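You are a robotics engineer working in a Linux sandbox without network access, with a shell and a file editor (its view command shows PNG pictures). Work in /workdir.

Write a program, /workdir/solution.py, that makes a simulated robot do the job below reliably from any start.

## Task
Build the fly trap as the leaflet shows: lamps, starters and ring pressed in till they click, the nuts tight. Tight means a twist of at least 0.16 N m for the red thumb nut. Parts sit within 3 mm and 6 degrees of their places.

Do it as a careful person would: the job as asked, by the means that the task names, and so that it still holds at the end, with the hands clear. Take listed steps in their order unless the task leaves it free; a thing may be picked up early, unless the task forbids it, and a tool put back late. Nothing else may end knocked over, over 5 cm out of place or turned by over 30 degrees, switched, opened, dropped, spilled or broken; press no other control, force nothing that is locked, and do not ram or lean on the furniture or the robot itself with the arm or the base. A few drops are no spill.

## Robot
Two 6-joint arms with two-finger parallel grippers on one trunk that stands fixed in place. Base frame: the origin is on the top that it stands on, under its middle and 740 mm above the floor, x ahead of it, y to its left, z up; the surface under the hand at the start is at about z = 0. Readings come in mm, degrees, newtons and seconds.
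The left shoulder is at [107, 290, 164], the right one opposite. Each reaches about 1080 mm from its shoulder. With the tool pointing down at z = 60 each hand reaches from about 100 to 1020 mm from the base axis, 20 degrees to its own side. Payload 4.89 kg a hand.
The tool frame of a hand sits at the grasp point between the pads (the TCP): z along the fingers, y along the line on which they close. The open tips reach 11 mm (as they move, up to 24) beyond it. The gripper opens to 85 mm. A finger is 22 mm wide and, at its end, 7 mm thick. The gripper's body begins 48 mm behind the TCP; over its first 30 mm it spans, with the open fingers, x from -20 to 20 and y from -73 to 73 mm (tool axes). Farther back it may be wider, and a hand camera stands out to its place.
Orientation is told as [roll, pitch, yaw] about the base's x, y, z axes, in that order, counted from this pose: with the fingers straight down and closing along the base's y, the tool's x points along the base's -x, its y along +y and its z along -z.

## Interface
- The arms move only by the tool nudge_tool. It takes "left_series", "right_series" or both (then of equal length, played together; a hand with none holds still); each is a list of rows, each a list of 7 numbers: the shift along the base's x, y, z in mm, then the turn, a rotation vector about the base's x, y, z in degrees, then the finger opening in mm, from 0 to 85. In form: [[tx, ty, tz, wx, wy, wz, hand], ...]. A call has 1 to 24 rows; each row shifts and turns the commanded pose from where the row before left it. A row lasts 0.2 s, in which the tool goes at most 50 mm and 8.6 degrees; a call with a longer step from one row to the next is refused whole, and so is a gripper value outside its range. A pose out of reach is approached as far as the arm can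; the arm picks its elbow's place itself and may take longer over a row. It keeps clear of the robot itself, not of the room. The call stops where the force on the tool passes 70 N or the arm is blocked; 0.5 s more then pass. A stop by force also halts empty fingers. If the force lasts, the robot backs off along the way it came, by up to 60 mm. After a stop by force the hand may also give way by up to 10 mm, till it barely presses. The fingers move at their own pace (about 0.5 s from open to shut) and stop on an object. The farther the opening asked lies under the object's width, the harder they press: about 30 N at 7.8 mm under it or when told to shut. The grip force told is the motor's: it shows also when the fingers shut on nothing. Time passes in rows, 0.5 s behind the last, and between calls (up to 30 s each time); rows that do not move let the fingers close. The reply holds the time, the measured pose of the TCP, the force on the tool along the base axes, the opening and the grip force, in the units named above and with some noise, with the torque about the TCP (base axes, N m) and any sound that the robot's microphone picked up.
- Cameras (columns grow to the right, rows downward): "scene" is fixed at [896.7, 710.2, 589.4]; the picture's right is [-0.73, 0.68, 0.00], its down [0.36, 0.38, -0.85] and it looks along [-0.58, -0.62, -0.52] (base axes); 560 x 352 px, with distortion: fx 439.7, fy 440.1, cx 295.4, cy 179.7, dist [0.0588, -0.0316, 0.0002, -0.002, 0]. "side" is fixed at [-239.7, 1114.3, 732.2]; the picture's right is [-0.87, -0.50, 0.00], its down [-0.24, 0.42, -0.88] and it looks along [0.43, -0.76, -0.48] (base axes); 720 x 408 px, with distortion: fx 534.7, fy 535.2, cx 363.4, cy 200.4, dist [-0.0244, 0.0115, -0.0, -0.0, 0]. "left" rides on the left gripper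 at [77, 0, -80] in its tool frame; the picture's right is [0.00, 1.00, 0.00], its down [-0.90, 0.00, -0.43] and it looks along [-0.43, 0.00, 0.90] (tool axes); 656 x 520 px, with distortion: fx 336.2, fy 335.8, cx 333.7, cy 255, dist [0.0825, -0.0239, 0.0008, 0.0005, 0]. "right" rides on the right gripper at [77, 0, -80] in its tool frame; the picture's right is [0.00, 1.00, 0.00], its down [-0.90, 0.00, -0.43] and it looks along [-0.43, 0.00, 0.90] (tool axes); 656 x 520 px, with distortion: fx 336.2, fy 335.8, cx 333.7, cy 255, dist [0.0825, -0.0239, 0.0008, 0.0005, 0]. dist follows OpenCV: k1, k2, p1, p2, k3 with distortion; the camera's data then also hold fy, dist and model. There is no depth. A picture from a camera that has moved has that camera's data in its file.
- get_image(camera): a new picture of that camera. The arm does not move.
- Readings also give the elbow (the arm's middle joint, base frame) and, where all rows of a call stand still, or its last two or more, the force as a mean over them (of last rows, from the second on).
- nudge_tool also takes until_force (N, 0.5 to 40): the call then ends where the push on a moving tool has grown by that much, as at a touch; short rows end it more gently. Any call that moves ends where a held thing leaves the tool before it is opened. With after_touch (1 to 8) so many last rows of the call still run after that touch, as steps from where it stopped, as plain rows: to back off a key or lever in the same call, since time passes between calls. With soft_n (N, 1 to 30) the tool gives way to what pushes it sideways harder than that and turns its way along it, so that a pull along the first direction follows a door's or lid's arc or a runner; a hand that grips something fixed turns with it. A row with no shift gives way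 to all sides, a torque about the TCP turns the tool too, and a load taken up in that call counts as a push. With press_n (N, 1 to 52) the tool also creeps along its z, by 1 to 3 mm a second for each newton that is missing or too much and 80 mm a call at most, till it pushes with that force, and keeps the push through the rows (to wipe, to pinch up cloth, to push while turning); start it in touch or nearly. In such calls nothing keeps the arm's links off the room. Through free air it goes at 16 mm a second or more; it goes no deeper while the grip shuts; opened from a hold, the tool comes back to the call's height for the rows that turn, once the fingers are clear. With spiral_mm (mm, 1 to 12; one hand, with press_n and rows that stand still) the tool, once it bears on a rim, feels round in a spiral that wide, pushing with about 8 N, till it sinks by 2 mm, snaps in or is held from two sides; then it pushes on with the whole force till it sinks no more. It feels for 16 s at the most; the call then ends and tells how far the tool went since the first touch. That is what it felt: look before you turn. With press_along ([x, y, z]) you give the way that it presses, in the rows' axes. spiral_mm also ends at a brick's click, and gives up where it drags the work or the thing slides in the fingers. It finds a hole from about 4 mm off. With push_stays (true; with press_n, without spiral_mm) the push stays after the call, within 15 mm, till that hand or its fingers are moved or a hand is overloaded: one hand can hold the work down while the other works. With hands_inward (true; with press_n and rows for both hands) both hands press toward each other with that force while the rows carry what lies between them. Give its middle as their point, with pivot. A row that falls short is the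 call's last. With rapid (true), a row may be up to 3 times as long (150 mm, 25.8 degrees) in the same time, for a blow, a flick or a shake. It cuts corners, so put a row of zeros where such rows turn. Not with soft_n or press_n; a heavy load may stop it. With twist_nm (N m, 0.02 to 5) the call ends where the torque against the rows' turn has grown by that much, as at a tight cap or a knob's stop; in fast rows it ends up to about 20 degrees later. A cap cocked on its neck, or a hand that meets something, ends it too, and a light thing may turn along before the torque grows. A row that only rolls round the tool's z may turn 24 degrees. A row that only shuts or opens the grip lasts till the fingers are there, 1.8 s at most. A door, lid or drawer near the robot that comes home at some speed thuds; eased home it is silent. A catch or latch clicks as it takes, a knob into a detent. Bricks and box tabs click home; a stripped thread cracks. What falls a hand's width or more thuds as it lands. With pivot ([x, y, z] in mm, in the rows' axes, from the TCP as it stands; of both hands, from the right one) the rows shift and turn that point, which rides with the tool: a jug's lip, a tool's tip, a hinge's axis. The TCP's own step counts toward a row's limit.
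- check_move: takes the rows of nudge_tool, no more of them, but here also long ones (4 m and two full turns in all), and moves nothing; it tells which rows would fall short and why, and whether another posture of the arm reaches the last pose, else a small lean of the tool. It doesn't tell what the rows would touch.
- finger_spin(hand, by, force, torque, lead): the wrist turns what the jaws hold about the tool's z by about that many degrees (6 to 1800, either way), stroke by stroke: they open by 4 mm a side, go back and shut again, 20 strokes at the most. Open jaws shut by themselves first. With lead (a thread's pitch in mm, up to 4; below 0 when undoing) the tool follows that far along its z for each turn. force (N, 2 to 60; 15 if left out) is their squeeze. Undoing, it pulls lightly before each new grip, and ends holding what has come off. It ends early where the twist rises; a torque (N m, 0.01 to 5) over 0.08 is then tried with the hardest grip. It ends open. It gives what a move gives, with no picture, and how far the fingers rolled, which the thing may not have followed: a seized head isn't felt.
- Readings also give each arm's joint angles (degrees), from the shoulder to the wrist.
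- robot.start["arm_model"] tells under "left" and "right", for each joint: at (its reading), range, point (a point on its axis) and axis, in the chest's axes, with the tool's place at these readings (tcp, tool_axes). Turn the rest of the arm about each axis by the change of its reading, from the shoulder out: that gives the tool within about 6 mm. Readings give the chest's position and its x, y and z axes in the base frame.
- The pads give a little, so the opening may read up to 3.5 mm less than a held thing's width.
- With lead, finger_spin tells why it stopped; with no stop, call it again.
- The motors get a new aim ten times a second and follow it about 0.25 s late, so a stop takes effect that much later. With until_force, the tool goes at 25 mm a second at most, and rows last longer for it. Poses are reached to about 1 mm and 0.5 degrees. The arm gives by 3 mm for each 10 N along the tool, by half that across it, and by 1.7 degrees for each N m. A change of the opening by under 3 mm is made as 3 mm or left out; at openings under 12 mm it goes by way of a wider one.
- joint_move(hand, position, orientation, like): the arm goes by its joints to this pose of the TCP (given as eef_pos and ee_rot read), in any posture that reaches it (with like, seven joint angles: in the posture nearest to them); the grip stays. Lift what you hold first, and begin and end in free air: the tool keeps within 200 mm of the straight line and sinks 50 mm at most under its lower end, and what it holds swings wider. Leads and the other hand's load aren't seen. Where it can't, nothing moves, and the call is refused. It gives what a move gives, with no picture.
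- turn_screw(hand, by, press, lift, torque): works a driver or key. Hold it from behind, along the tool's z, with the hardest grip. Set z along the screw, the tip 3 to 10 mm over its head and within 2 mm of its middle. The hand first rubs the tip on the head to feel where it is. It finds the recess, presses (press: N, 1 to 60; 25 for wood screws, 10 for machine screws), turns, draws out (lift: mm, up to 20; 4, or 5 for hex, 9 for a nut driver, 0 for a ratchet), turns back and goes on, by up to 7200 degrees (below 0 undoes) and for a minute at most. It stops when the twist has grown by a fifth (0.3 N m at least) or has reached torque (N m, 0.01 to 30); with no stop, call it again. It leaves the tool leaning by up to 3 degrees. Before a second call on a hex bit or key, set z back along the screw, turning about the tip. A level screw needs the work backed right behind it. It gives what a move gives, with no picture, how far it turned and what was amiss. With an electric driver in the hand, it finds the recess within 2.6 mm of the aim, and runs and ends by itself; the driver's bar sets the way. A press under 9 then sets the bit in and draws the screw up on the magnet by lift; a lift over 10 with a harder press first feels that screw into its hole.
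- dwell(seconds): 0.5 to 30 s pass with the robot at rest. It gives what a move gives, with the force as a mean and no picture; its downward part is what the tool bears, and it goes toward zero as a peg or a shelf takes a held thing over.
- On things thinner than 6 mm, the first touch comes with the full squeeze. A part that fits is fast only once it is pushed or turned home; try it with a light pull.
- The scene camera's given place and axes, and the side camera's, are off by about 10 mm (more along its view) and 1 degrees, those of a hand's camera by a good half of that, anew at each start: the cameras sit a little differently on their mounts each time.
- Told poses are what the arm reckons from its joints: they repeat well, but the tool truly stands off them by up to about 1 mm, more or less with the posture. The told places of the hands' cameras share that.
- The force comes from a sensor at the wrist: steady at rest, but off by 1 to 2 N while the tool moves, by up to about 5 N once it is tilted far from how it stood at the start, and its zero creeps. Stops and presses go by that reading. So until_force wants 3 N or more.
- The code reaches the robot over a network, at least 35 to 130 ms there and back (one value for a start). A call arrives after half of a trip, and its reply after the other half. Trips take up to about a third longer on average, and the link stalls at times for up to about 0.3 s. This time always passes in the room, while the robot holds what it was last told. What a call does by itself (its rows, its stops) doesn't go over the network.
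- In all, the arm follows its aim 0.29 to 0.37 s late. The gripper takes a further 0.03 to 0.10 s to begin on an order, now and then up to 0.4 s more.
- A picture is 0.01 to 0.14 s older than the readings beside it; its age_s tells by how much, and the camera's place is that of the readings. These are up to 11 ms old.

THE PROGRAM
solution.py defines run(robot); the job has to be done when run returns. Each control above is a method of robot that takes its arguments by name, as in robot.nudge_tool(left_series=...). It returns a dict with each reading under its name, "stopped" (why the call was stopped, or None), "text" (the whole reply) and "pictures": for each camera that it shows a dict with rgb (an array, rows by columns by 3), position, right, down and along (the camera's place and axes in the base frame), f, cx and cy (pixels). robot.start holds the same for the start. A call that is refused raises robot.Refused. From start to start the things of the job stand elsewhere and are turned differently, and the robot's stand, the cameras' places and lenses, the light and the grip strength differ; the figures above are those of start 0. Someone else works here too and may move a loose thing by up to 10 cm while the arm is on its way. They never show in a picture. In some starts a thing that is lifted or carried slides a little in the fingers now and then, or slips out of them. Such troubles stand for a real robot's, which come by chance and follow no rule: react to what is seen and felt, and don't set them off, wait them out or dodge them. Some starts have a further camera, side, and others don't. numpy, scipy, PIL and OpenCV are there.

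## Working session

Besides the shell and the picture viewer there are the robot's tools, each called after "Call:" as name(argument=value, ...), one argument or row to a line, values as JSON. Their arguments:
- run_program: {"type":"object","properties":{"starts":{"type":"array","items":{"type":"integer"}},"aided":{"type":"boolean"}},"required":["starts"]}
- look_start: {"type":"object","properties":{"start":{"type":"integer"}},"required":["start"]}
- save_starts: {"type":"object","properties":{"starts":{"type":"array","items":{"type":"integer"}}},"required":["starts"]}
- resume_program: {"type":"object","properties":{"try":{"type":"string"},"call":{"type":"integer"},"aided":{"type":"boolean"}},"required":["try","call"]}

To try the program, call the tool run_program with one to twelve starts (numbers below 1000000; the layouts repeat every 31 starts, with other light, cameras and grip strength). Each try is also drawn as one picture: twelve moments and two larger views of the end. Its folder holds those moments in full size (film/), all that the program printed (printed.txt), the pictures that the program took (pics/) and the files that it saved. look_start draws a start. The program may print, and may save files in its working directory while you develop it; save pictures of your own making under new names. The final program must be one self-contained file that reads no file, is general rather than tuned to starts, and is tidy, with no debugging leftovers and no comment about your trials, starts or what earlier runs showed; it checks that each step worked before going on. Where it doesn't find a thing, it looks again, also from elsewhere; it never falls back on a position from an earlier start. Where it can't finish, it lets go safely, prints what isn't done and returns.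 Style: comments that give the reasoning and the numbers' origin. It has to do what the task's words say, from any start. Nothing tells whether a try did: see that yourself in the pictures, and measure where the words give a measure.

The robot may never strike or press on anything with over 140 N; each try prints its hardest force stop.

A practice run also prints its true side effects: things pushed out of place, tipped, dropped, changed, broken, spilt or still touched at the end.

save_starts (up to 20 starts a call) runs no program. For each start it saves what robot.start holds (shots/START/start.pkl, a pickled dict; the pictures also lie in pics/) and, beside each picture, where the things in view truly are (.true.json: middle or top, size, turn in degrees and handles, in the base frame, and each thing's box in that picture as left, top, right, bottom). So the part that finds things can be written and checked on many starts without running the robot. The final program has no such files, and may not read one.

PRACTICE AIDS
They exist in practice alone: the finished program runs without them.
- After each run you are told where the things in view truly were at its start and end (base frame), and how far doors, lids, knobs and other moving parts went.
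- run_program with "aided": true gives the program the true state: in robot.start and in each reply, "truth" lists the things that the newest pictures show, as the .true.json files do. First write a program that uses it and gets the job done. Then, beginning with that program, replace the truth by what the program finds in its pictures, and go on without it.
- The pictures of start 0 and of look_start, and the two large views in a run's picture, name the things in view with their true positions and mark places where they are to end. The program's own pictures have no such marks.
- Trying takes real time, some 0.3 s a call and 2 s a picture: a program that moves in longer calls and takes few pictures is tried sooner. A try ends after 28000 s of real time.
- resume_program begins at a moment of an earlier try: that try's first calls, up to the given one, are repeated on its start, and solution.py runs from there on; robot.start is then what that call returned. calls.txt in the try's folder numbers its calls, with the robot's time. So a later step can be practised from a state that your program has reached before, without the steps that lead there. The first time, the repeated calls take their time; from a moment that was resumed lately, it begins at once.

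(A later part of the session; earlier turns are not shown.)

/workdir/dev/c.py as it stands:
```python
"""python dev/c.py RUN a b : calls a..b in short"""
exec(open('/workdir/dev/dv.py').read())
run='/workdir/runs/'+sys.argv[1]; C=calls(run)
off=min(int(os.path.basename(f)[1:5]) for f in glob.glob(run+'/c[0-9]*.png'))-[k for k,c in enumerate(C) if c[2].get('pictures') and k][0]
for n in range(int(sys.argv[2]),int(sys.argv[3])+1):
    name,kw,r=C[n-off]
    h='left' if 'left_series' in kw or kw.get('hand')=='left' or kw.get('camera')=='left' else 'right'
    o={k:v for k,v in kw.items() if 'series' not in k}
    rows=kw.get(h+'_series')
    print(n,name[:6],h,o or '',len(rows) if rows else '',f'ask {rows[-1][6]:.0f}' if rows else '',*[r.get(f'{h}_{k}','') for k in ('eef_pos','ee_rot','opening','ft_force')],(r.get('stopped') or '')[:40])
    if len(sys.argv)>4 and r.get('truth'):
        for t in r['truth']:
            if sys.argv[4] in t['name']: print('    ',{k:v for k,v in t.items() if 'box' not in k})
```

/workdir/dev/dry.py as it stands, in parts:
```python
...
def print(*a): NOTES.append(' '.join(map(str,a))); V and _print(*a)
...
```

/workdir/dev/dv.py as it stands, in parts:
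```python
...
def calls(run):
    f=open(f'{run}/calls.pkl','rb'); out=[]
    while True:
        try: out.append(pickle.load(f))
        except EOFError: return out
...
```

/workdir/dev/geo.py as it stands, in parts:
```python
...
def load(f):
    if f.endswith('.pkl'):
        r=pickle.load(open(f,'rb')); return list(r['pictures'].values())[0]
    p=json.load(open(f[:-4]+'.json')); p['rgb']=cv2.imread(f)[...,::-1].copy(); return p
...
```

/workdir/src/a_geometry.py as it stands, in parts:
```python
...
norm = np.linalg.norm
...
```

```bash
cd /workdir && sed -n '/^\[465 /,/SEAT 7/p' runs/026_start7/log.txt | cut -c1-170 | grep -v "STATE\|genexpr" | head -30; python dev/c.py 026_start7 377 389 post | cut -c1-330 | grep -v nudge_.*xx; python - <<'EOF'
import cv2,numpy as np,glob
r='runs/026_start7/'
ims=[cv2.imread(sorted(glob.glob(r+f'c{n:04d}_*'))[0]) for n in (377,387,389,408)]
cv2.imwrite('tmp/a.png',np.vstack([np.hstack(ims[:2]),np.hstack(ims[2:])]))
EOF
```

```text
[465 694s c38]    stop on way to 123: out 130.9 [ 53.19  94.04 171.88   0.27   0.34 -89.09] F [-0.  -0.4  0.5]
[467 697s c38]    stop on way to 123: out 130.8 [ 52.5   93.06 171.77  -0.11  -0.05 -91.01] F [0.2 0.1 0.3]
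[469 700s c38]    stop on way to 123: out 130.6 [ 52.51  92.05 171.58  -0.11  -0.05 -90.41] F [ 0.4 -0.2  0.6]
[471 703s c38]    stop on way to 123: out 131.0 [ 53.7   93.45 171.98  -0.11  -0.05 -89.41] F [ 0.1 -0.2  0.6]
[473 706s c38]    stop on way to 123: out 130.8 [ 52.34  93.39 171.77   0.2   -0.05 -89.4 ] F [ 0.2 -0.1  0.3]
[475 710s c38]    stop on way to 123: out 130.8 [ 53.63  92.19 171.78   0.13   0.03 -90.9 ] F [0.7 0.  0.2]
[477 713s c38]    stop on way to 123: out 130.9 [ 54.02  94.29 171.87   0.12   0.03 -90.4 ] F [-0.   0.2  0.6]
[482 727s c38]    stop on way to -5: out 1.6 [ 50.94  92.29  42.58  -0.35   0.02 -88.51] F [-0.   0.1  1.1]
[484 730s c38]    stop on way to -5: out 1.5 [ 51.88  92.57  42.47   0.12   0.03 -89.  ] F [0.2 0.2 1.4]
[490 736s c38]     fit_trap < place_trap [488] [0.92] 541 [ 0.26  0.06  0.09  0.03  0.05 -0.14] +- [0.1  0.08 0.16 0.07 0.09 0.04]
[490 736s c38]     fit_trap < sight [490] [0.93] 309 [-0.72 -0.2   0.6  -0.08  0.09 -0.12] +- [0.18 0.3  0.38 0.13 0.11 0.09]
[490 736s c38]     fit_resting < look_at_seat [488, 490] [0.86 0.87] 265 [-0.18  0.66  0.36 -0.15  0.28  0.48] +- [0.41 0.26 0.6  0.3  0.23 0.59]
[490 736s c38]     fit_resting < look_at_seat [488, 490] [0.64 0.63] 293 [-0.24  0.58 -0.14 -0.12 -0.27 -0.16] +- [0.45 0.22 0.76 0.25 0.24 0.76]
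[490 736s c38]     fit_resting < look_at_seat [488, 490] [0.48 0.61] 308 [-0.24  0.73 -0.12  0.29 -0.41 -0.17] +- [0.39 0.26 0.72 0.31 0.21 0.88]
[490 736s c38]   seat out 0.4
[490 736s c38] SEAT 7 post build_in real 1230
377 get_im right {'camera': 'right'}       
     {'name': 'grooved post', 'centre': [410.0, 312.0, 72.0], 'size': [20.0, 20.0, 112.0], 'yaw': -96.0, 'tilt': 0, 'foot_top_z': [16.0, 128.0]}
     {'name': 'grooved post', 'centre': [406.0, 277.0, 72.0], 'size': [20.0, 20.0, 112.0], 'yaw': -96.0, 'tilt': 0, 'foot_top_z': [16.0, 128.0]}
     {'name': 'grooved post', 'centre': [402.0, 241.0, 72.0], 'size': [20.0, 20.0, 112.0], 'yaw': -96.0, 'tilt': 0, 'foot_top_z': [16.0, 128.0]}
     {'name': 'grooved post', 'centre': [398.0, 205.0, 72.0], 'size': [20.0, 20.0, 112.0], 'yaw': -96.0, 'tilt': 0, 'foot_top_z': [16.0, 128.0]}
378 nudge_ right  3 ask 34 [397.8, 204.9, 150.6] [0.0, 0.0, 83.6] 34.5 [0.6, -0.6, -0.2] 
     {'name': 'grooved post', 'centre': [410.0, 312.0, 72.0], 'size': [20.0, 20.0, 112.0], 'yaw': -96.0, 'tilt': 0, 'foot_top_z': [16.0, 128.0]}
     {'name': 'grooved post', 'centre': [406.0, 277.0, 72.0], 'size': [20.0, 20.0, 112.0], 'yaw': -96.0, 'tilt': 0, 'foot_top_z': [16.0, 128.0]}
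     {'name': 'grooved post', 'centre': [402.0, 241.0, 72.0], 'size': [20.0, 20.0, 112.0], 'yaw': -96.0, 'tilt': 0, 'foot_top_z': [16.0, 128.0]}
     {'name': 'grooved post', 'centre': [398.0, 205.0, 72.0], 'size': [20.0, 20.0, 112.0], 'yaw': -96.0, 'tilt': 0, 'foot_top_z': [16.0, 128.0]}
379 nudge_ right {'until_force': 6} 8 ask 34 [397.6, 205.0, 122.1] [0.0, 0.0, 83.6] 34.5 [0.4, -0.1, -0.3] 
     {'name': 'grooved post', 'centre': [410.0, 312.0, 72.0], 'size': [20.0, 20.0, 112.0], 'yaw': -96.0, 'tilt': 0, 'foot_top_z': [16.0, 128.0]}
     {'name': 'grooved post', 'centre': [406.0, 277.0, 72.0], 'size': [20.0, 20.0, 112.0], 'yaw': -96.0, 'tilt': 0, 'foot_top_z': [16.0, 128.0]}
     {'name': 'grooved post', 'centre': [402.0, 241.0, 72.0], 'size': [20.0, 20.0, 112.0], 'yaw': -96.0, 'tilt': 0, 'foot_top_z': [16.0, 128.0]}
     {'name': 'grooved post', 'centre': [398.0, 205.0, 72.0], 'size': [20.0, 20.0, 112.0], 'yaw': -96.0, 'tilt': 0, 'foot_top_z': [16.0, 128.0]}
380 nudge_ right  1 ask 0 [397.6, 205.0, 122.3] [-0.1, 0.0, 83.6] 20.0 [0.8, -0.6, 0.4] 
     {'name': 'grooved post', 'centre': [410.0, 312.0, 72.0], 'size': [20.0, 20.0, 112.0], 'yaw': -96.0, 'tilt': 0, 'foot_top_z': [16.0, 128.0]}
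     {'name': 'grooved post', 'centre': [406.0, 277.0, 72.0], 'size': [20.0, 20.0, 112.0], 'yaw': -96.0, 'tilt': 0, 'foot_top_z': [16.0, 128.0]}
     {'name': 'grooved post', 'centre': [402.0, 241.0, 72.0], 'size': [20.0, 20.0, 112.0], 'yaw': -96.0, 'tilt': 0, 'foot_top_z': [16.0, 128.0]}
     {'name': 'grooved post', 'centre': [398.0, 205.0, 72.0], 'size': [20.0, 20.0, 112.0], 'yaw': -96.0, 'tilt': 0, 'foot_top_z': [16.0, 128.0]}
381 nudge_ right  6 ask 0 [397.4, 205.0, 152.6] [0.0, 0.0, 83.6] 20.0 [0.3, -0.3, -1.5] 
     {'name': 'grooved post', 'centre': [410.0, 312.0, 72.0], 'size': [20.0, 20.0, 112.0], 'yaw': -96.0, 'tilt': 0, 'foot_top_z': [16.0, 128.0]}
     {'name': 'grooved post', 'centre': [406.0, 277.0, 72.0], 'size': [20.0, 20.0, 112.0], 'yaw': -96.0, 'tilt': 0, 'foot_top_z': [16.0, 128.0]}
     {'name': 'grooved post', 'centre': [402.0, 241.0, 72.0], 'size': [20.0, 20.0, 112.0], 'yaw': -96.0, 'tilt': 0, 'foot_top_z': [16.0, 128.0]}
     {'name': 'grooved post', 'centre': [398.0, 205.0, 82.0], 'size': [20.0, 20.0, 112.0], 'yaw': -96.0, 'tilt': 0, 'foot_top_z': [26.0, 138.0]}
382 check_ right  18 ask 0     
     {'name': 'grooved post', 'centre': [410.0, 312.0, 72.0], 'size': [20.0, 20.0, 112.0], 'yaw': -96.0, 'tilt': 0, 'foot_top_z': [16.0, 128.0]}
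     {'name': 'grooved post', 'centre': [406.0, 277.0, 72.0], 'size': [20.0, 20.0, 112.0], 'yaw': -96.0, 'tilt': 0, 'foot_top_z': [16.0, 128.0]}
     {'name': 'grooved post', 'centre': [402.0, 241.0, 72.0], 'size': [20.0, 20.0, 112.0], 'yaw': -96.0, 'tilt': 0, 'foot_top_z': [16.0, 128.0]}
     {'name': 'grooved post', 'centre': [398.0, 205.0, 82.0], 'size': [20.0, 20.0, 112.0], 'yaw': -96.0, 'tilt': 0, 'foot_top_z': [26.0, 138.0]}
383 nudge_ right  17 ask 0 [426.9, 42.7, 297.8] [0.0, 0.2, 0.1] 20.0 [0.6, 0.2, -1.0] 
     {'name': 'grooved post', 'centre': [410.0, 312.0, 72.0], 'size': [20.0, 20.0, 112.0], 'yaw': -96.0, 'tilt': 0, 'foot_top_z': [16.0, 128.0]}
     {'name': 'grooved post', 'centre': [406.0, 277.0, 72.0], 'size': [20.0, 20.0, 112.0], 'yaw': -96.0, 'tilt': 0, 'foot_top_z': [16.0, 128.0]}
     {'name': 'grooved post', 'centre': [402.0, 241.0, 72.0], 'size': [20.0, 20.0, 112.0], 'yaw': -96.0, 'tilt': 0, 'foot_top_z': [16.0, 128.0]}
     {'name': 'grooved post', 'centre': [427.0, 43.0, 228.0], 'size': [20.0, 20.0, 112.0], 'yaw': -180.0, 'tilt': 0, 'foot_top_z': [172.0, 284.0]}
384 check_ left  21 ask 85     
     {'name': 'grooved post', 'centre': [410.0, 312.0, 72.0], 'size': [20.0, 20.0, 112.0], 'yaw': -96.0, 'tilt': 0, 'foot_top_z': [16.0, 128.0]}
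     {'name': 'grooved post', 'centre': [406.0, 277.0, 72.0], 'size': [20.0, 20.0, 112.0], 'yaw': -96.0, 'tilt': 0, 'foot_top_z': [16.0, 128.0]}
     {'name': 'grooved post', 'centre': [402.0, 241.0, 72.0], 'size': [20.0, 20.0, 112.0], 'yaw': -96.0, 'tilt': 0, 'foot_top_z': [16.0, 128.0]}
     {'name': 'grooved post', 'centre': [427.0, 43.0, 228.0], 'size': [20.0, 20.0, 112.0], 'yaw': -180.0, 'tilt': 0, 'foot_top_z': [171.0, 284.0]}
385 nudge_ left  13 ask 85 [472.6, 129.7, 323.3] [-0.1, -39.2, -120.0] 85.2 [1.1, -2.5, 1.4] 
     {'name': 'grooved post', 'centre': [410.0, 312.0, 72.0], 'size': [20.0, 20.0, 112.0], 'yaw': -96.0, 'tilt': 0, 'foot_top_z': [16.0, 128.0]}
     {'name': 'grooved post', 'centre': [406.0, 277.0, 72.0], 'size': [20.0, 20.0, 112.0], 'yaw': -96.0, 'tilt': 0, 'foot_top_z': [16.0, 128.0]}
     {'name': 'grooved post', 'centre': [402.0, 241.0, 72.0], 'size': [20.0, 20.0, 112.0], 'yaw': -96.0, 'tilt': 0, 'foot_top_z': [16.0, 128.0]}
     {'name': 'grooved post', 'centre': [428.0, 43.0, 227.0], 'size': [20.0, 20.0, 112.0], 'yaw': -180.0, 'tilt': 0, 'foot_top_z': [171.0, 284.0]}
386 nudge_ right  2 ask 0 [427.1, 42.9, 297.7] [0.0, 0.2, 0.2] 20.0 [0.5, 0.6, -0.9] 
     {'name': 'grooved post', 'centre': [410.0, 312.0, 72.0], 'size': [20.0, 20.0, 112.0], 'yaw': -96.0, 'tilt': 0, 'foot_top_z': [16.0, 128.0]}
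     {'name': 'grooved post', 'centre': [406.0, 277.0, 72.0], 'size': [20.0, 20.0, 112.0], 'yaw': -96.0, 'tilt': 0, 'foot_top_z': [16.0, 128.0]}
     {'name': 'grooved post', 'centre': [402.0, 241.0, 72.0], 'size': [20.0, 20.0, 112.0], 'yaw': -96.0, 'tilt': 0, 'foot_top_z': [16.0, 128.0]}
     {'name': 'grooved post', 'centre': [427.0, 43.0, 228.0], 'size': [20.0, 20.0, 112.0], 'yaw': -180.0, 'tilt': 0, 'foot_top_z': [171.0, 284.0]}
387 get_im right {'camera': 'right'}       
     {'name': 'grooved post', 'centre': [410.0, 312.0, 72.0], 'size': [20.0, 20.0, 112.0], 'yaw': -96.0, 'tilt': 0, 'foot_top_z': [16.0, 128.0]}
     {'name': 'grooved post', 'centre': [406.0, 277.0, 72.0], 'size': [20.0, 20.0, 112.0], 'yaw': -96.0, 'tilt': 0, 'foot_top_z': [16.0, 128.0]}
     {'name': 'grooved post', 'centre': [402.0, 241.0, 72.0], 'size': [20.0, 20.0, 112.0], 'yaw': -96.0, 'tilt': 0, 'foot_top_z': [16.0, 128.0]}
     {'name': 'grooved post', 'centre': [427.0, 43.0, 228.0], 'size': [20.0, 20.0, 112.0], 'yaw': -180.0, 'tilt': 0, 'foot_top_z': [171.0, 284.0]}
388 nudge_ left  2 ask 85 [472.6, 129.7, 323.4] [-0.1, -39.2, -119.9] 85.2 [1.1, -2.5, 1.5] 
     {'name': 'grooved post', 'centre': [410.0, 312.0, 72.0], 'size': [20.0, 20.0, 112.0], 'yaw': -96.0, 'tilt': 0, 'foot_top_z': [16.0, 128.0]}
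     {'name': 'grooved post', 'centre': [406.0, 277.0, 72.0], 'size': [20.0, 20.0, 112.0], 'yaw': -96.0, 'tilt': 0, 'foot_top_z': [16.0, 128.0]}
     {'name': 'grooved post', 'centre': [402.0, 241.0, 72.0], 'size': [20.0, 20.0, 112.0], 'yaw': -96.0, 'tilt': 0, 'foot_top_z': [16.0, 128.0]}
     {'name': 'grooved post', 'centre': [427.0, 43.0, 228.0], 'size': [20.0, 20.0, 112.0], 'yaw': -180.0, 'tilt': 0, 'foot_top_z': [171.0, 284.0]}
389 get_im left {'camera': 'left'}       
     {'name': 'grooved post', 'centre': [410.0, 312.0, 72.0], 'size': [20.0, 20.0, 112.0], 'yaw': -96.0, 'tilt': 0, 'foot_top_z': [16.0, 128.0]}
     {'name': 'grooved post', 'centre': [406.0, 277.0, 72.0], 'size': [20.0, 20.0, 112.0], 'yaw': -96.0, 'tilt': 0, 'foot_top_z': [16.0, 128.0]}
     {'name': 'grooved post', 'centre': [402.0, 241.0, 72.0], 'size': [20.0, 20.0, 112.0], 'yaw': -96.0, 'tilt': 0, 'foot_top_z': [16.0, 128.0]}
     {'name': 'grooved post', 'centre': [427.0, 43.0, 228.0], 'size': [20.0, 20.0, 112.0], 'yaw': -180.0, 'tilt': 0, 'foot_top_z': [171.0, 284.0]}
```

View /workdir/tmp/a.png

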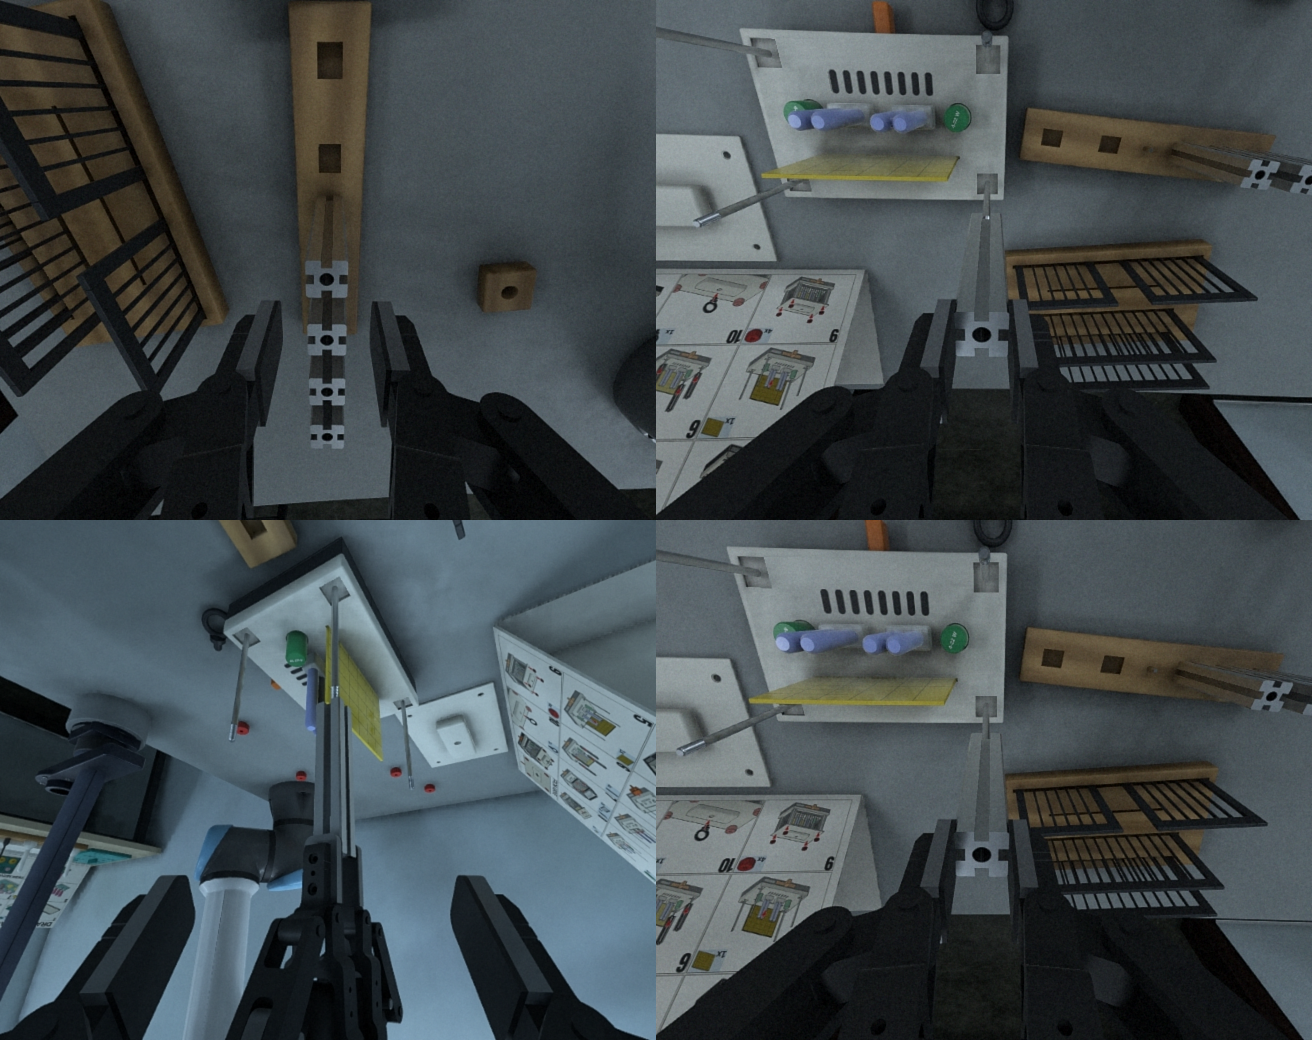

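```bash
cd /workdir && cat > dev/tr.py <<'EOF'
"""tr.py RUN NAME n1 n2.. : the true pose of the things called NAME that are highest, at those calls"""
import sys,pickle
f=open(f'/workdir/runs/{sys.argv[1]}/calls.pkl','rb'); C=[]
while True:
    try: C.append(pickle.load(f))
    except EOFError: break
import numpy as np
for n in map(int,sys.argv[3:]):
    r=C[n][2]; T=[t for t in r.get('truth',[]) if sys.argv[2] in t['name'] and 'centre' in t]
    hands=[np.array(r[h+'_eef_pos']) for h in ('left','right') if r.get(h+'_opening',99)<50]
    if T and hands:
        t,h=min(((t,h) for t in T for h in hands),key=lambda p:np.linalg.norm(p[0]['centre']-p[1]))
        print(n,C[n][0][:6],'centre',t['centre'],'yaw',t['yaw'],'tilt',t['tilt'],'minus tcp',(t['centre']-h).round(1))
EOF
n=$(grep -n -m1 "narrow grille has turned" runs/026_start3/log.txt | cut -d: -f1); tail -n +$((n-12)) runs/026_start3/log.txt | cut -c1-150 | grep -v "STATE\|fit_trap\|build_in:" | head -44; grep -B3 "slipped out" runs/026_start*/log.txt | grep "build_in:" | cut -c1-150
```

```text
[617 917s c50]     fit_held < <genexpr> [615, 617] [0.79 0.1 ] 250 [  9.46   0.12 -12.66  -0.01   2.37  -0.01] +- [0.46 0.09 0.61 0.05 0.51 0.12]
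[617 917s c50]     fit_held < <genexpr> [615, 617] [0.52 0.11] 371 [-2.62  0.22  3.48 -0.02 -3.5   0.03] +- [0.84 0.09 0.52 0.04 0.68 0.1 ]
[622 922s c51]     fit_held < measure_grip [620, 622] [0.79 0.27] 288 [ 0.71  0.36 -1.49 -0.03  3.11  0.07] +- [0.29 0.08 0.3  0.04 0.33 0.12]
[622 922s c51]     fit_held < <genexpr> [620, 622] [0.67 0.56] 307 [-2.83  0.36  0.52 -0.04  6.73  0.04] +- [0.23 0.08 0.16 0.04 0.23 0.11]
[622 922s c51]     fit_held < <genexpr> [620, 622] [0.87 0.13] 257 [  5.78   0.22 -11.5   -0.02   4.09   0.01] +- [0.7  0.09 0.65 0.04 0.69 0.12]
[622 922s c51]     fit_held < <genexpr> [620, 622] [0.66 0.57] 308 [-3.03  0.34  0.53 -0.04 -5.05  0.06] +- [0.22 0.09 0.17 0.04 0.22 0.12]
[622 922s c51]     fit_held < <genexpr> [620, 622] [0.63 0.11] 246 [ 12.5    0.21 -11.39  -0.02   1.21  -0.02] +- [0.68 0.1  0.6  0.05 0.75 0.14]
[622 922s c51]     fit_held < <genexpr> [620, 622] [0.55 0.11] 375 [ 1.63  0.33  3.71 -0.04 -1.36  0.07] +- [0.59 0.09 0.38 0.04 0.59 0.1 ]
[622 922s c51] PRINT narrow grille: the narrow grille has turned in the fingers
[628 928s c51]   hover left watched True [ -0.27  92.27 174.65  -0.18   0.3   89.99]
[632 930s c52]     fit_held < measure_grip [630, 632] [0.69 0.45] 315 [ 1.46  0.27 -1.68 -0.03 -0.07  0.01] +- [0.21 0.08 0.16 0.04 0.22 0.11]
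[632 930s c52]     fit_held < <genexpr> [630, 632] [0.65 0.44] 321 [-0.25  0.26 -1.2  -0.03  1.06 -0.01] +- [0.21 0.08 0.18 0.04 0.22 0.11]
[632 930s c52]     fit_held < <genexpr> [630, 632] [0.91 0.15] 266 [ 3.36  0.27 -6.68 -0.02  1.65  0.04] +- [0.38 0.09 0.31 0.04 0.37 0.12]
[632 930s c52]     fit_held < <genexpr> [630, 632] [0.69 0.24] 338 [14.42  0.21 -5.08 -0.04 -6.92 -0.  ] +- [0.49 0.09 0.3  0.04 0.4  0.1 ]
[632 930s c52]     fit_held < <genexpr> [630, 632] [0.63 0.1 ] 225 [ -6.89   0.2  -13.7   -0.01  -2.41   0.02] +- [0.49 0.13 0.57 0.05 0.44 0.14]
[632 930s c52]     fit_held < <genexpr> [630, 632] [0.65 0.14] 361 [-5.99  0.21 -3.45 -0.03 -3.74 -0.04] +- [0.58 0.1  0.38 0.04 0.51 0.09]
[637 935s c53]     fit_held < measure_grip [635, 637] [0.62 0.23] 338 [ 1.98  0.23 -2.03 -0.    2.88  0.04] +- [0.27 0.09 0.31 0.04 0.36 0.11]
[637 935s c53]     fit_held < <genexpr> [635, 637] [0.55 0.55] 354 [-1.66  0.27  0.37  0.    6.89  0.04] +- [0.27 0.08 0.2  0.04 0.26 0.11]
[637 935s c53]     fit_held < <genexpr> [635, 637] [0.88 0.06] 264 [  6.76   0.11 -12.96  -0.     3.56   0.03] +- [0.85 0.09 0.8  0.04 0.86 0.12]
[637 935s c53]     fit_held < <genexpr> [635, 637] [0.55 0.53] 354 [-2.17  0.25  0.29  0.   -4.64  0.04] +- [0.25 0.09 0.2  0.04 0.25 0.11]
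[637 935s c53]     fit_held < <genexpr> [635, 637] [0.61 0.11] 209 [-14.62   0.12   3.21  -0.01  -1.63  -0.  ] +- [0.57 0.15 0.45 0.05 0.6  0.15]
[637 935s c53]     fit_held < <genexpr> [635, 637] [0.66 0.12] 375 [ 0.67  0.1  -4.62 -0.01 -3.24  0.03] +- [0.51 0.09 0.41 0.04 0.46 0.08]
[637 935s c53] PRINT narrow grille: the narrow grille has turned in the fingers
[643 941s c53]   hover left watched True [ -0.66  92.55 175.61   0.18   0.45  89.9 ]
[647 944s c53]     fit_held < measure_grip [645, 647] [0.54 0.52] 368 [ 0.21  0.14 -1.43  0.01  0.69  0.02] +- [0.2  0.09 0.19 0.04 0.21 0.11]
[647 944s c54]     fit_held < <genexpr> [645, 647] [0.54 0.52] 368 [ 0.21  0.14 -1.45  0.01  0.69  0.02] +- [0.2  0.09 0.19 0.04 0.21 0.11]
[647 944s c54]     fit_held < <genexpr> [645, 647] [0.59 0.16] 309 [ 1.3   0.08 -6.96  0.01  2.66  0.02] +- [0.33 0.1  0.3  0.04 0.36 0.13]
[647 944s c54]     fit_held < <genexpr> [645, 647] [0.74 0.27] 378 [15.31  0.03 -6.76 -0.01 -7.45  0.06] +- [0.44 0.08 0.29 0.04 0.4  0.08]
[647 944s c54]     fit_held < <genexpr> [645, 647] [0.65 0.11] 232 [ -8.3    0.04 -13.22  -0.    -1.63  -0.01] +- [0.65 0.13 0.61 0.05 0.55 0.15]
[647 944s c54]     fit_held < <genexpr> [645, 647] [0.66 0.08] 360 [-8.33  0.03 -2.84 -0.   -2.89 -0.04] +- [0.89 0.1  0.55 0.04 0.76 0.09]
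[652 948s c54]     fit_held < measure_grip [650, 652] [0.56 0.43] 366 [ 0.87  0.35 -1.3  -0.06  4.31  0.03] +- [0.33 0.09 0.28 0.04 0.37 0.11]
[652 948s c54]     fit_held < <genexpr> [650, 652] [0.57 0.57] 362 [-0.15  0.37 -0.4  -0.06  5.5   0.02] +- [0.25 0.09 0.23 0.04 0.26 0.11]
[652 948s c54]     fit_held < <genexpr> [650, 652] [0.65 0.08] 309 [  4.12   0.3  -12.01  -0.03   3.72   0.05] +- [0.58 0.09 0.56 0.04 0.62 0.12]
[652 948s c55]     fit_held < <genexpr> [650, 652] [0.58 0.56] 360 [-0.45  0.35 -0.05 -0.06 -6.09  0.06] +- [0.2  0.09 0.18 0.04 0.22 0.11]
[652 948s c55]     fit_held < <genexpr> [650, 652] [0.38 0.11] 221 [-12.65   0.04   4.63  -0.    -1.68   0.01] +- [0.43 0.19 0.39 0.05 0.48 0.15]
[652 948s c55]     fit_held < <genexpr> [650, 652] [0.63 0.12] 368 [-6.37  0.3  -3.8  -0.03  1.46  0.01] +- [0.62 0.1  0.42 0.04 0.58 0.08]
[657 953s c55]     fit_held < measure_grip [655, 657] [0.06 0.22] 364 [-0.48 -0.05 -0.04  0.    0.05 -0.01] +- [0.28 0.17 0.54 0.05 0.43 0.15]
[657 953s c55]     fit_held < <genexpr> [655, 657] [0.49 0.2 ] 348 [-3.42  0.55 -5.18 -0.05  2.5   0.18] +- [0.33 0.11 0.35 0.05 0.42 0.13]
[657 953s c55]     fit_held < <genexpr> [655, 657] [0.07 0.15] 333 [ 0.24 -0.06 -0.42  0.01  3.7  -0.01] +- [0.46 0.17 0.38 0.05 0.49 0.15]
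[657 953s c55]     fit_held < <genexpr> [655, 657] [0.56 0.44] 347 [-3.    0.64 -0.95 -0.06  1.35  0.18] +- [0.21 0.11 0.21 0.05 0.24 0.1 ]
[657 953s c55]     fit_held < <genexpr> [655, 657] [0.12 0.15] 278 [10.3  -0.05 -6.35  0.01  3.04 -0.01] +- [0.35 0.17 0.36 0.05 0.4  0.15]
[657 953s c56]     fit_held < <genexpr> [655, 657] [0.59 0.12] 402 [  6.01   0.43 -12.09  -0.05   1.53   0.05] +- [0.34 0.09 0.4  0.04 0.37 0.09]
[657 953s c56] PRINT narrow grille: the narrow grille has turned in the fingers
[662 959s c56]   hover left watched True [ -0.34  92.65 174.66   0.11   0.05  90.03]
runs/026_start1/log.txt-[784 1156s c69] build_in:2225 / put_in:1975 / wrapper:2415 / hover:1849 / travel:1068 / go:1048 / follow:797 / nudge:787
runs/026_start11/log.txt-[894 1374s c82] build_in:2225 / put_in:1975 / wrapper:2415 / hover:1849 / travel:1075 / go:1048 / follow:797 / nudge:787
runs/026_start2/log.txt-[890 1332s c80] build_in:2222 / take:2191 / move_aside:2100 / wrapper:2415 / pick:1607 / glide:804 / follow:797 / nudge:787
runs/026_start4/log.txt-[486 729s c46] build_in:2222 / take:2183 / wrapper:2415 / pick:1607 / glide:804 / follow:797 / nudge:787
runs/026_start8/log.txt-[99 125s c14] build_in:2225 / put_in:1975 / wrapper:2415 / hover:1849 / travel:1068 / go:1048 / follow:797 / nudge:787
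runs/026_start8/log.txt-[487 716s c41] build_in:2222 / take:2183 / wrapper:2415 / pick:1607 / glide:804 / follow:797 / nudge:787
```

```bash
cd /workdir && python dev/tr.py 026_start3 "narrow" 608 609 611 615 617 620 622 630 635 645 650 655 664 669 672 675; for s in "026_start1 nut 780 782 784 788" "026_start11 roof 886 888 890 892 894 898" "026_start8 tray 95 97 99 103"; do python dev/tr.py $s; done; python - <<'EOF'
import cv2,numpy as np,glob
r='runs/026_start3/'
ims=[cv2.imread(sorted(glob.glob(r+f'c{n:04d}_*'))[0]) for n in (615,617,620,622)]
cv2.imwrite('tmp/a.png',np.vstack([np.hstack(ims[:2]),np.hstack(ims[2:])]))
EOF
```

```text
609 nudge_ centre [422.0, 295.0, 89.0] yaw -92.0 tilt 0 minus tcp [  1.2  20.2 -57.5]
611 nudge_ centre [357.0, 43.0, 228.0] yaw 0.0 tilt 0 minus tcp [-20.    0.6 -57.3]
672 nudge_ centre [349.0, 43.0, 237.0] yaw 1.0 tilt 7 minus tcp [-17.3   0.  -45.9]
780 nudge_ centre [428.0, -143.0, 171.0] yaw -166.0 tilt 0 minus tcp [220.8 191.8 141.7]
782 nudge_ centre [428.0, -143.0, 171.0] yaw -166.0 tilt 0 minus tcp [220.4 191.6 112. ]
784 nudge_ centre [428.0, -143.0, 171.0] yaw -166.0 tilt 0 minus tcp [156.1 115.7   2.3]
788 nudge_ centre [428.0, -143.0, 171.0] yaw -166.0 tilt 0 minus tcp [  16.3 -489.6 -251.5]
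890 nudge_ centre [434.0, -295.0, 42.0] yaw -91.0 tilt 0 minus tcp [  0.2   0.  -17.5]
892 nudge_ centre [434.0, -295.0, 42.0] yaw -91.0 tilt 0 minus tcp [  0.    0.  -17.5]
894 nudge_ centre [438.0, -294.0, 12.0] yaw -91.0 tilt 0 minus tcp [   4.     1.6 -193.5]
95 nudge_ centre [160.0, -74.0, 10.0] yaw -174.0 tilt 0 minus tcp [  3.5 -40.5 -18. ]
97 nudge_ centre [161.0, -74.0, 40.0] yaw -174.0 tilt 0 minus tcp [  4.3 -40.5 -18. ]
99 nudge_ centre [161.0, 35.0, 10.0] yaw -177.0 tilt 0 minus tcp [   4.5   68.4 -220.3]
```

View /workdir/tmp/a.png

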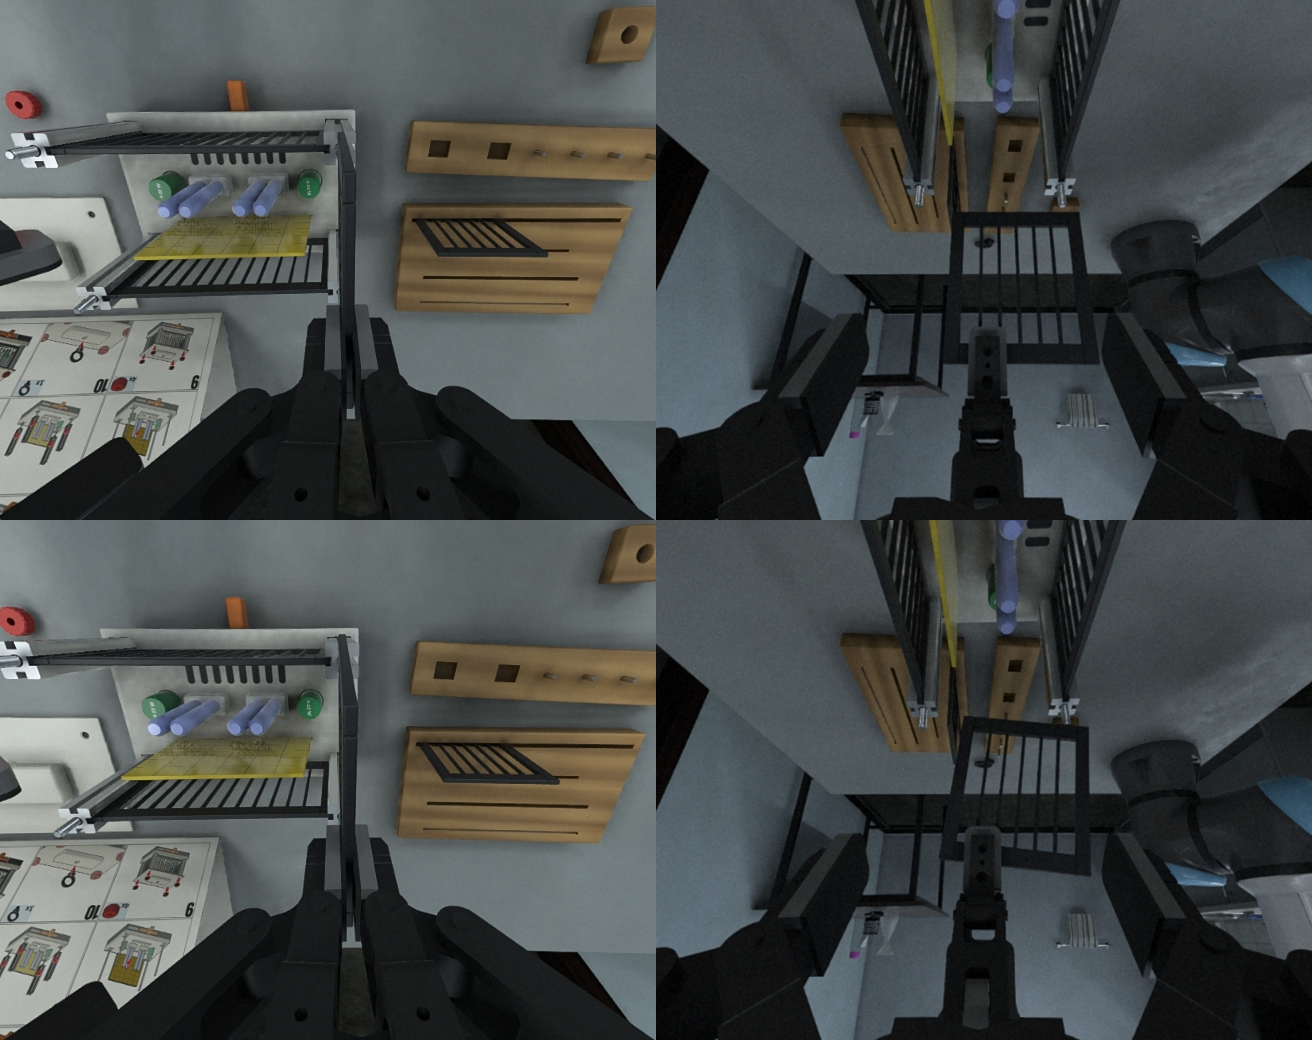

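```bash
cd /workdir && for k in 3 4 11; do echo == $k; grep -A3 "SEAT 1[0-3]" runs/026_start$k/log.txt | grep -v "STATE\|^--\|SEAT\|hover"| cut -c1-150; done; grep -m3 -A3 "SEAT 1[23]" runs/026_start3/log.txt | head -0; python - <<'EOF'
import cv2,numpy as np,glob
r='runs/026_start3/'
fs=[f for f in sorted(glob.glob(r+'f0[56]*fit_resting*')) if 595<int(f.split('/f')[1][:4])<610]
print(fs)
ims=[cv2.imread(fs[-1])]
cv2.imwrite('tmp/a.png',ims[0])
EOF
```

```text
== 3
[525 787s c42]     fit_resting < look_again [525] [0.93] 130 [ 0.16 -7.68  0.02 -0.    0.05  0.02] +- [ 0.24 12.14  0.4   0.15  0.13  0.07]
[529 793s c42]   picked left 3.6 cost 0.0 F [ 1.4 -0.6 -0.2]
[572 849s c46]     fit_resting < look_again [572] [0.99] 135 [-0.04  0.27 -0.04  0.01  0.06 -0.02] +- [0.12 0.42 0.37 0.15 0.12 0.06]
[576 856s c46]   picked left 4.0 cost 0.0 F [ 1.6  0.1 -0.1]
[603 896s c49]     fit_resting < look_again [603] [0.95] 93 [ -0.54 -19.84   0.01   0.    -0.03  -0.79] +- [0.15 3.24 0.4  0.15 0.14 0.18]
[607 903s c49]   picked left 4.0 cost 0.0 F [ 1.5 -0.6  0.1]
[701 1006s c60]     fit_resting < look_again [701] [0.97] 96 [ 0.24 -0.01  0.    0.    0.02 -0.15] +- [0.15 1.15 0.4  0.15 0.14 0.15]
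[705 1013s c60]   picked right 4.0 cost 0.0 F [-0.5 -0.2 -0.3]
== 4
[482 723s c46]     fit_resting < look_again [482] [1.] 145 [ 0.71  0.48 -0.07  0.05 -0.06  0.08] +- [0.16 0.25 0.39 0.14 0.13 0.06]
[486 729s c46]   > left nudge_tool ['stopped in row 6 (left hand): the held thing left the tool; the comman']
[529 797s c49]     fit_resting < look_again [529] [1.] 145 [ 1.09  0.42 -0.09  0.05 -0.06  0.08] +- [0.18 0.29 0.39 0.14 0.13 0.06]
[533 803s c49]   picked left 4.0 cost 0.0 F [ 0.   0.  -0.8]
[560 843s c52]     fit_resting < look_again [560] [0.67] 97 [  7.49 -13.57   0.02  -0.02   0.03  -0.18] +- [2.81 5.42 0.4  0.15 0.14 0.24]
[564 850s c52]   picked left 4.0 cost 0.0 F [ 0.1 -0.1 -0.6]
[608 904s c55]     fit_resting < look_again [608] [1.] 101 [ 0.2   1.17 -0.01  0.04 -0.06  0.16] +- [0.32 0.56 0.4  0.14 0.13 0.13]
[612 911s c55]   picked left 4.0 cost 0.0 F [ 0.1  0.4 -0.6]
== 11
[722 1123s c68]     fit_resting < look_again [722] [0.91] 137 [ 0.47 -0.21 -0.   -0.01 -0.02 -0.07] +- [0.15 0.37 0.37 0.15 0.13 0.07]
[726 1130s c68]   picked left 4.0 cost 0.0 F [-0.3 -0.1 -0.8]
[754 1177s c71]     fit_resting < look_again [754] [0.98] 138 [ 0.72  0.65  0.   -0.   -0.02 -0.08] +- [0.25 0.79 0.4  0.15 0.12 0.06]
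[758 1184s c71]   picked left 4.0 cost 0.0 F [-0.4 -0.3 -0.6]
[785 1225s c73]     fit_resting < look_again [785] [0.95] 93 [-0.34 -4.45  0.01 -0.   -0.01 -0.14] +- [0.43 1.44 0.4  0.15 0.13 0.18]
[789 1232s c73]   picked left 3.6 cost 0.0 F [-0.4 -0.3 -0.3]
[820 1279s c76]     fit_resting < look_again [820] [0.69] 96 [ 5.07 17.57  0.02  0.01  0.02  0.19] +- [0.66 2.17 0.4  0.15 0.14 0.19]
[824 1286s c76]   picked right 4.0 cost 0.0 F [-0.5 -0.5 -0.4]
['runs/026_start3/f0599_fit_resting_597.jpg', 'runs/026_start3/f0603_fit_resting_603.jpg']
```

View /workdir/tmp/a.png

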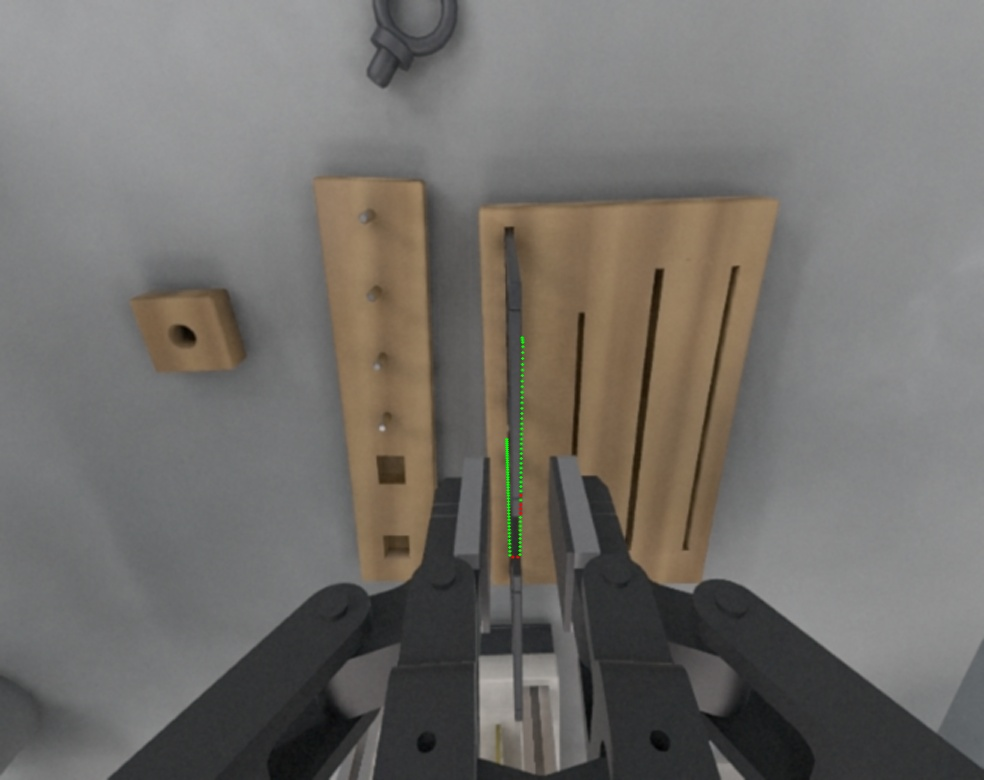

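```bash
cd /workdir && for k in 1 3 5 7 10 11 13; do echo == $k; sed -n '/SEAT 19/,$p' runs/026_start$k/log.txt | grep "fit_held < measure\|< hand_over\|handed\|PRINT\|stop on\|seat out" | sed 's/+-.*//; s/s c[0-9]*\]//; s/fit_held < measure_grip/M/; s/fit_resting < hand_over/H/' | cut -c1-90 | awk '{printf "%s |", $0} END {print ""}' | tr -s ' ' | cut -c1-1100; done
```

```text
== 1
[841 1239 M [839, 841] [0.56 0.46] 144 [ 0.18 0.01 0.29 0. -1.72 0. ] |[841 1239 H [841] [0.56] 110 [-0.96 0.01 -0.25 0.43 0. -0.11] |[846 1247 handed to left 6.7 |[856 1260 M [854, 856] [1. 0.38] 50 [-1.02 0.06 -0.37 -0. 0.49 0. ] |[861 1265 M [859, 861] [0.7 0.5] 46 [-0.25 0.01 0.47 -0. 0.05 0. ] |[863 1270 stop on way to -4: out 9.8 [ -0.37 -0.15 171.97 -0.04 0.25 -0.19] F [-0. |[865 1275 stop on way to -4: out 3.2 [ -0.28 -0.3 165.36 0.15 -0.15 0.32] F [-1. |[867 1278 stop on way to -4: out 3.2 [ -0.36 -0.36 165.38 -0.44 0.05 -0.19] F [-3. |[869 1282 stop on way to -4: out 3.3 [ -0.4 -0.15 165.47 -0.05 0.25 0.21] F [-3. |[872 1288 stop on way to -14: out 2.0 [ -0.65 0.32 164.16 0.05 -0.05 0.62] F [-3 |[878 1294 seat out 1.2 |[878 1294 PRINT The fly trap is built. |
== 3
[917 1333 M [915, 917] [0.65 0.33] 101 [-0.67 0.04 -0.91 -0. 1.06 -0. ] |[917 1333 PRINT ring: the ring does not sit in the hand as it should |[942 1374 M [940, 942] [0.76 0.6 ] 100 [-0.37 0. 0.92 -0. -1.12 -0. ] |[942 1374 H [942] [0.69] 67 [-0.82 -0.26 -0.24 0.12 0.52 0.41] |[947 1382 handed to left 6.7 |[957 1397 M [955, 957] [1. 0.42] 47 [-0.21 0.04 -0.76 -0. -0.04 0. ] |[962 1402 M [960, 962] [0. 0.46] 41 [-0.53 -0. 0.66 0. -0.08 0. ] |[962 1402 PRINT ring: the ring does not sit in the hand as it should |[971 1408 M [969, 971] [1. 0.46] 45 [-0.15 0.03 -0.18 -0. 0.24 0. ] |[976 1413 M [974, 976] [0.14 0.44] 46 [-0.51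 -0. 0.82 0. -0.1 0. ] |[976 1413 PRINT ring: the ring does not sit in the hand as it should |[985 1420 M [983, 985] [1. 0.46] 46 [-0.01 0.03 -0.34 -0. 0.45 0. ] |[990 1424 M [988, 990] [0.14 0.49] 46 [-0.87 -0.01 1.36 0. 0.14 0. ] |[990 1424 PRINT ring: the ring does not sit in the hand as it should |[999 1431 M [997, 999] [1. 0.51] 46 [-0.13 0.03 0.3 -0. 0.11 0. ] |[1004 1436 M [1002, 1004] [0.2 0.53] 43 [-0.88 -0. 1.03 0. 0.19 0. ] |[1007 1444 stop on way to -4: ou
== 5
[799 1237 PRINT ring: the ring had to be moved first |[817 1264 M [815, 817] [0.73 0.36] 100 [ 0.39 0. 0.28 -0. -0.91 -0. ] |[817 1264 H [817] [0.54] 67 [-0.88 -0.05 -0.93 -0.21 0.38 0.27] |[822 1272 handed to left 6.8 |[833 1290 M [831, 833] [1. 0.55] 46 [-0.76 0.02 -1.08 -0. 0.25 0. ] |[838 1295 M [836, 838] [0.29 0.46] 44 [-0.45 -0.01 0.82 0. -0.1 0. ] |[838 1295 PRINT ring: the ring does not sit in the hand as it should |[847 1302 M [845, 847] [1. 0.53] 46 [ 0. 0.01 -0.21 -0. 0.2 0. ] |[852 1306 M [850, 852] [0.29 0.54] 44 [-0.75 0. 1.12 -0. 0.16 0. ] |[855 1314 stop on way to -4: out 3.2 [ -0.38 0.1 165.36 0.01 0.17 0.02] F [-0. |[857 1318 stop on way to -4: out 3.0 [ -0.26 -0.24 165.17 -0.29 -0.23 0.02] F [-0. |[859 1322 stop on way to -4: out 2.8 [ -0.08 0.5 164.96 0.01 0.17 0.02] F [-0. |[860 1326 stop on way to -14: out 1.5 [ -0.12 0.1 163.66 0.01 -0.03 0.02] F [-0 |[866 1331 seat out 1.3 |[866 1331 PRINT The fly trap is built. |
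== 7
[904 1394 M [902, 904] [0. 0.64] 83 [ 0.73 0. -0.3 0. -0.47 -0.01] |[904 1394 H [904] [0.62] 69 [-0.02 -0. 0.11 -0.4 0.5 -0.11] |[909 1403 handed to right 6.8 |[919 1422 M [917, 919] [1. 0.55] 44 [-0.08 -0.02 -0.09 0. 0.3 -0. ] |[924 1427 M [922, 924] [0.25 0.7 ] 41 [ 0.34 0. 0.01 -0. 0.43 -0. ] |[927 1435 stop on way to -4: out 2.7 [ -0.06 0.12 164.93 0.45 -0.12 -179.93] |[928 1438 stop on way to -14: out 1.2 [ 0.36 -0.01 163.43 0.3 -0.59 -179.93] |[934 1444 seat out 1.3 |[934 1444 PRINT The fly trap is built. |
== 10
[875 1373 M [873, 875] [0.92 0.49] 287 [ 0.06 0.15 0.56 -0. 1.17 0.05] |[875 1373 H [875] [0.62] 108 [-0.56 -0.01 0.05 0.46 -0.21 -0.26] |[880 1381 handed to left 6.8 |[891 1398 M [889, 891] [1. 0.42] 46 [ 0.51 0.04 -0.65 -0. -0.2 0. ] |[896 1402 M [894, 896] [0.12 0.47] 44 [-0.04 -0.01 0.88 0. 0.07 0. ] |[896 1402 PRINT ring: the ring does not sit in the hand as it should |[905 1410 M [903, 905] [1. 0.38] 49 [-0.44 0.03 0.4 -0. 0.34 0. ] |[910 1414 M [908, 910] [0.1 0.49] 45 [ 0. 0.01 0.45 -0. 0.13 0. ] |[910 1414 PRINT ring: the ring does not sit in the hand as it should |[919 1422 M [917, 919] [1. 0.64] 46 [ 0.42 0.04 -0.71 -0. 0.08 -0. ] |[924 1426 M [922, 924] [0. 0.5] 46 [-0.23 -0. 1.15 0. 0.17 0. ] |[924 1426 PRINT ring: the ring does not sit in the hand as it should |[933 1433 M [931, 933] [1. 0.43] 47 [-0.56 0.03 0.66 -0. 0.2 0. ] |[938 1438 M [936, 938] [0.6 0.6] 45 [-0.09 -0. 0.52 0. 0.34 0. ] |[941 1446 stop on way to -4: out 3.2 [ -0.54 0.17 165.42 0.04 0.31 -0.03] F [-1. |[943 1450 stop on way to -4: out 3.2 [ -0.15 0.07 165.42 0.04 -0.19 -0.02] F [-1. |[945 1454 stop o
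== 11
[1089 1658 M [1087, 1089] [0.46 0.43] 96 [-1.75 -0.05 1.23 -0. 1.93 0. ] |[1089 1658 PRINT ring: the ring does not sit in the hand as it should |[1115 1705 M [1113, 1115] [0.93 0.52] 244 [-0.49 -0.17 0.31 0. 0.48 -0.07] |[1115 1705 H [1115] [0.6] 68 [-0.16 0.15 -0.06 -0.43 -0.33 -0.28] |[1120 1714 handed to left 6.8 |[1131 1730 M [1129, 1131] [1. 0.65] 42 [-0.16 0.01 -0.11 -0. 0.24 0. ] |[1136 1735 M [1134, 1136] [0.25 0.51] 43 [ 0.17 -0.01 0.67 0. 0.05 0. ] |[1139 1743 stop on way to -4: out 3.2 [ -0.11 0.21 165.38 0.08 -0.08 0.11] F [-0 |[1141 1747 stop on way to -4: out 3.1 [ -0.31 0.21 165.28 0.08 -0.08 0.11] F [-0 |[1143 1751 stop on way to -4: out 2.9 [ -0.43 0.17 165.08 -0.22 0.32 0.11] F [-0 |[1145 1755 stop on way to -4: out 3.1 [ 0.29 -0.21 165.28 0.18 -0.08 0.11] F [-0 |[1147 1759 stop on way to -4: out 2.9 [ 0.48 -0.11 165.08 0.18 -0.09 -0.69] F [-0 |[1149 1763 stop on way to -4: out 3.1 [ 0.05 0.67 165.28 -0.22 0.32 -0.69] F [-1 |[1151 1767 stop on way to -4: out 3.1 [ 0.17 0.66 165.28 -0.12 0.42 -0.79] F [-2 |[1153 1770 stop on way to -4: out 3.0 [ 0.36 0.55 165.18 -0.1
== 13
[856 1358 M [854, 856] [0.91 0.69] 100 [-0.08 0. 1.03 -0. -1.29 -0. ] |[856 1358 H [856] [0.68] 68 [-0.32 0.04 0. 0.04 0.42 0.39] |[861 1366 handed to left 6.8 |[871 1379 M [869, 871] [1. 0.51] 46 [ 0.16 0.02 0.07 -0. -0.81 0. ] |[876 1384 M [874, 876] [0.29 0.78] 47 [ 0.66 -0.01 0.1 0. 0.14 -0. ] |[879 1392 stop on way to -4: out 2.4 [ 0.01 0.29 164.57 0.17 0.08 -0.04] F [-1. |[880 1395 stop on way to -14: out 1.0 [ 0.16 0.03 163.16 -0.03 -0.22 -0.04] F [-1 |[886 1401 seat out 1.1 |[886 1401 PRINT The fly trap is built. |
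```

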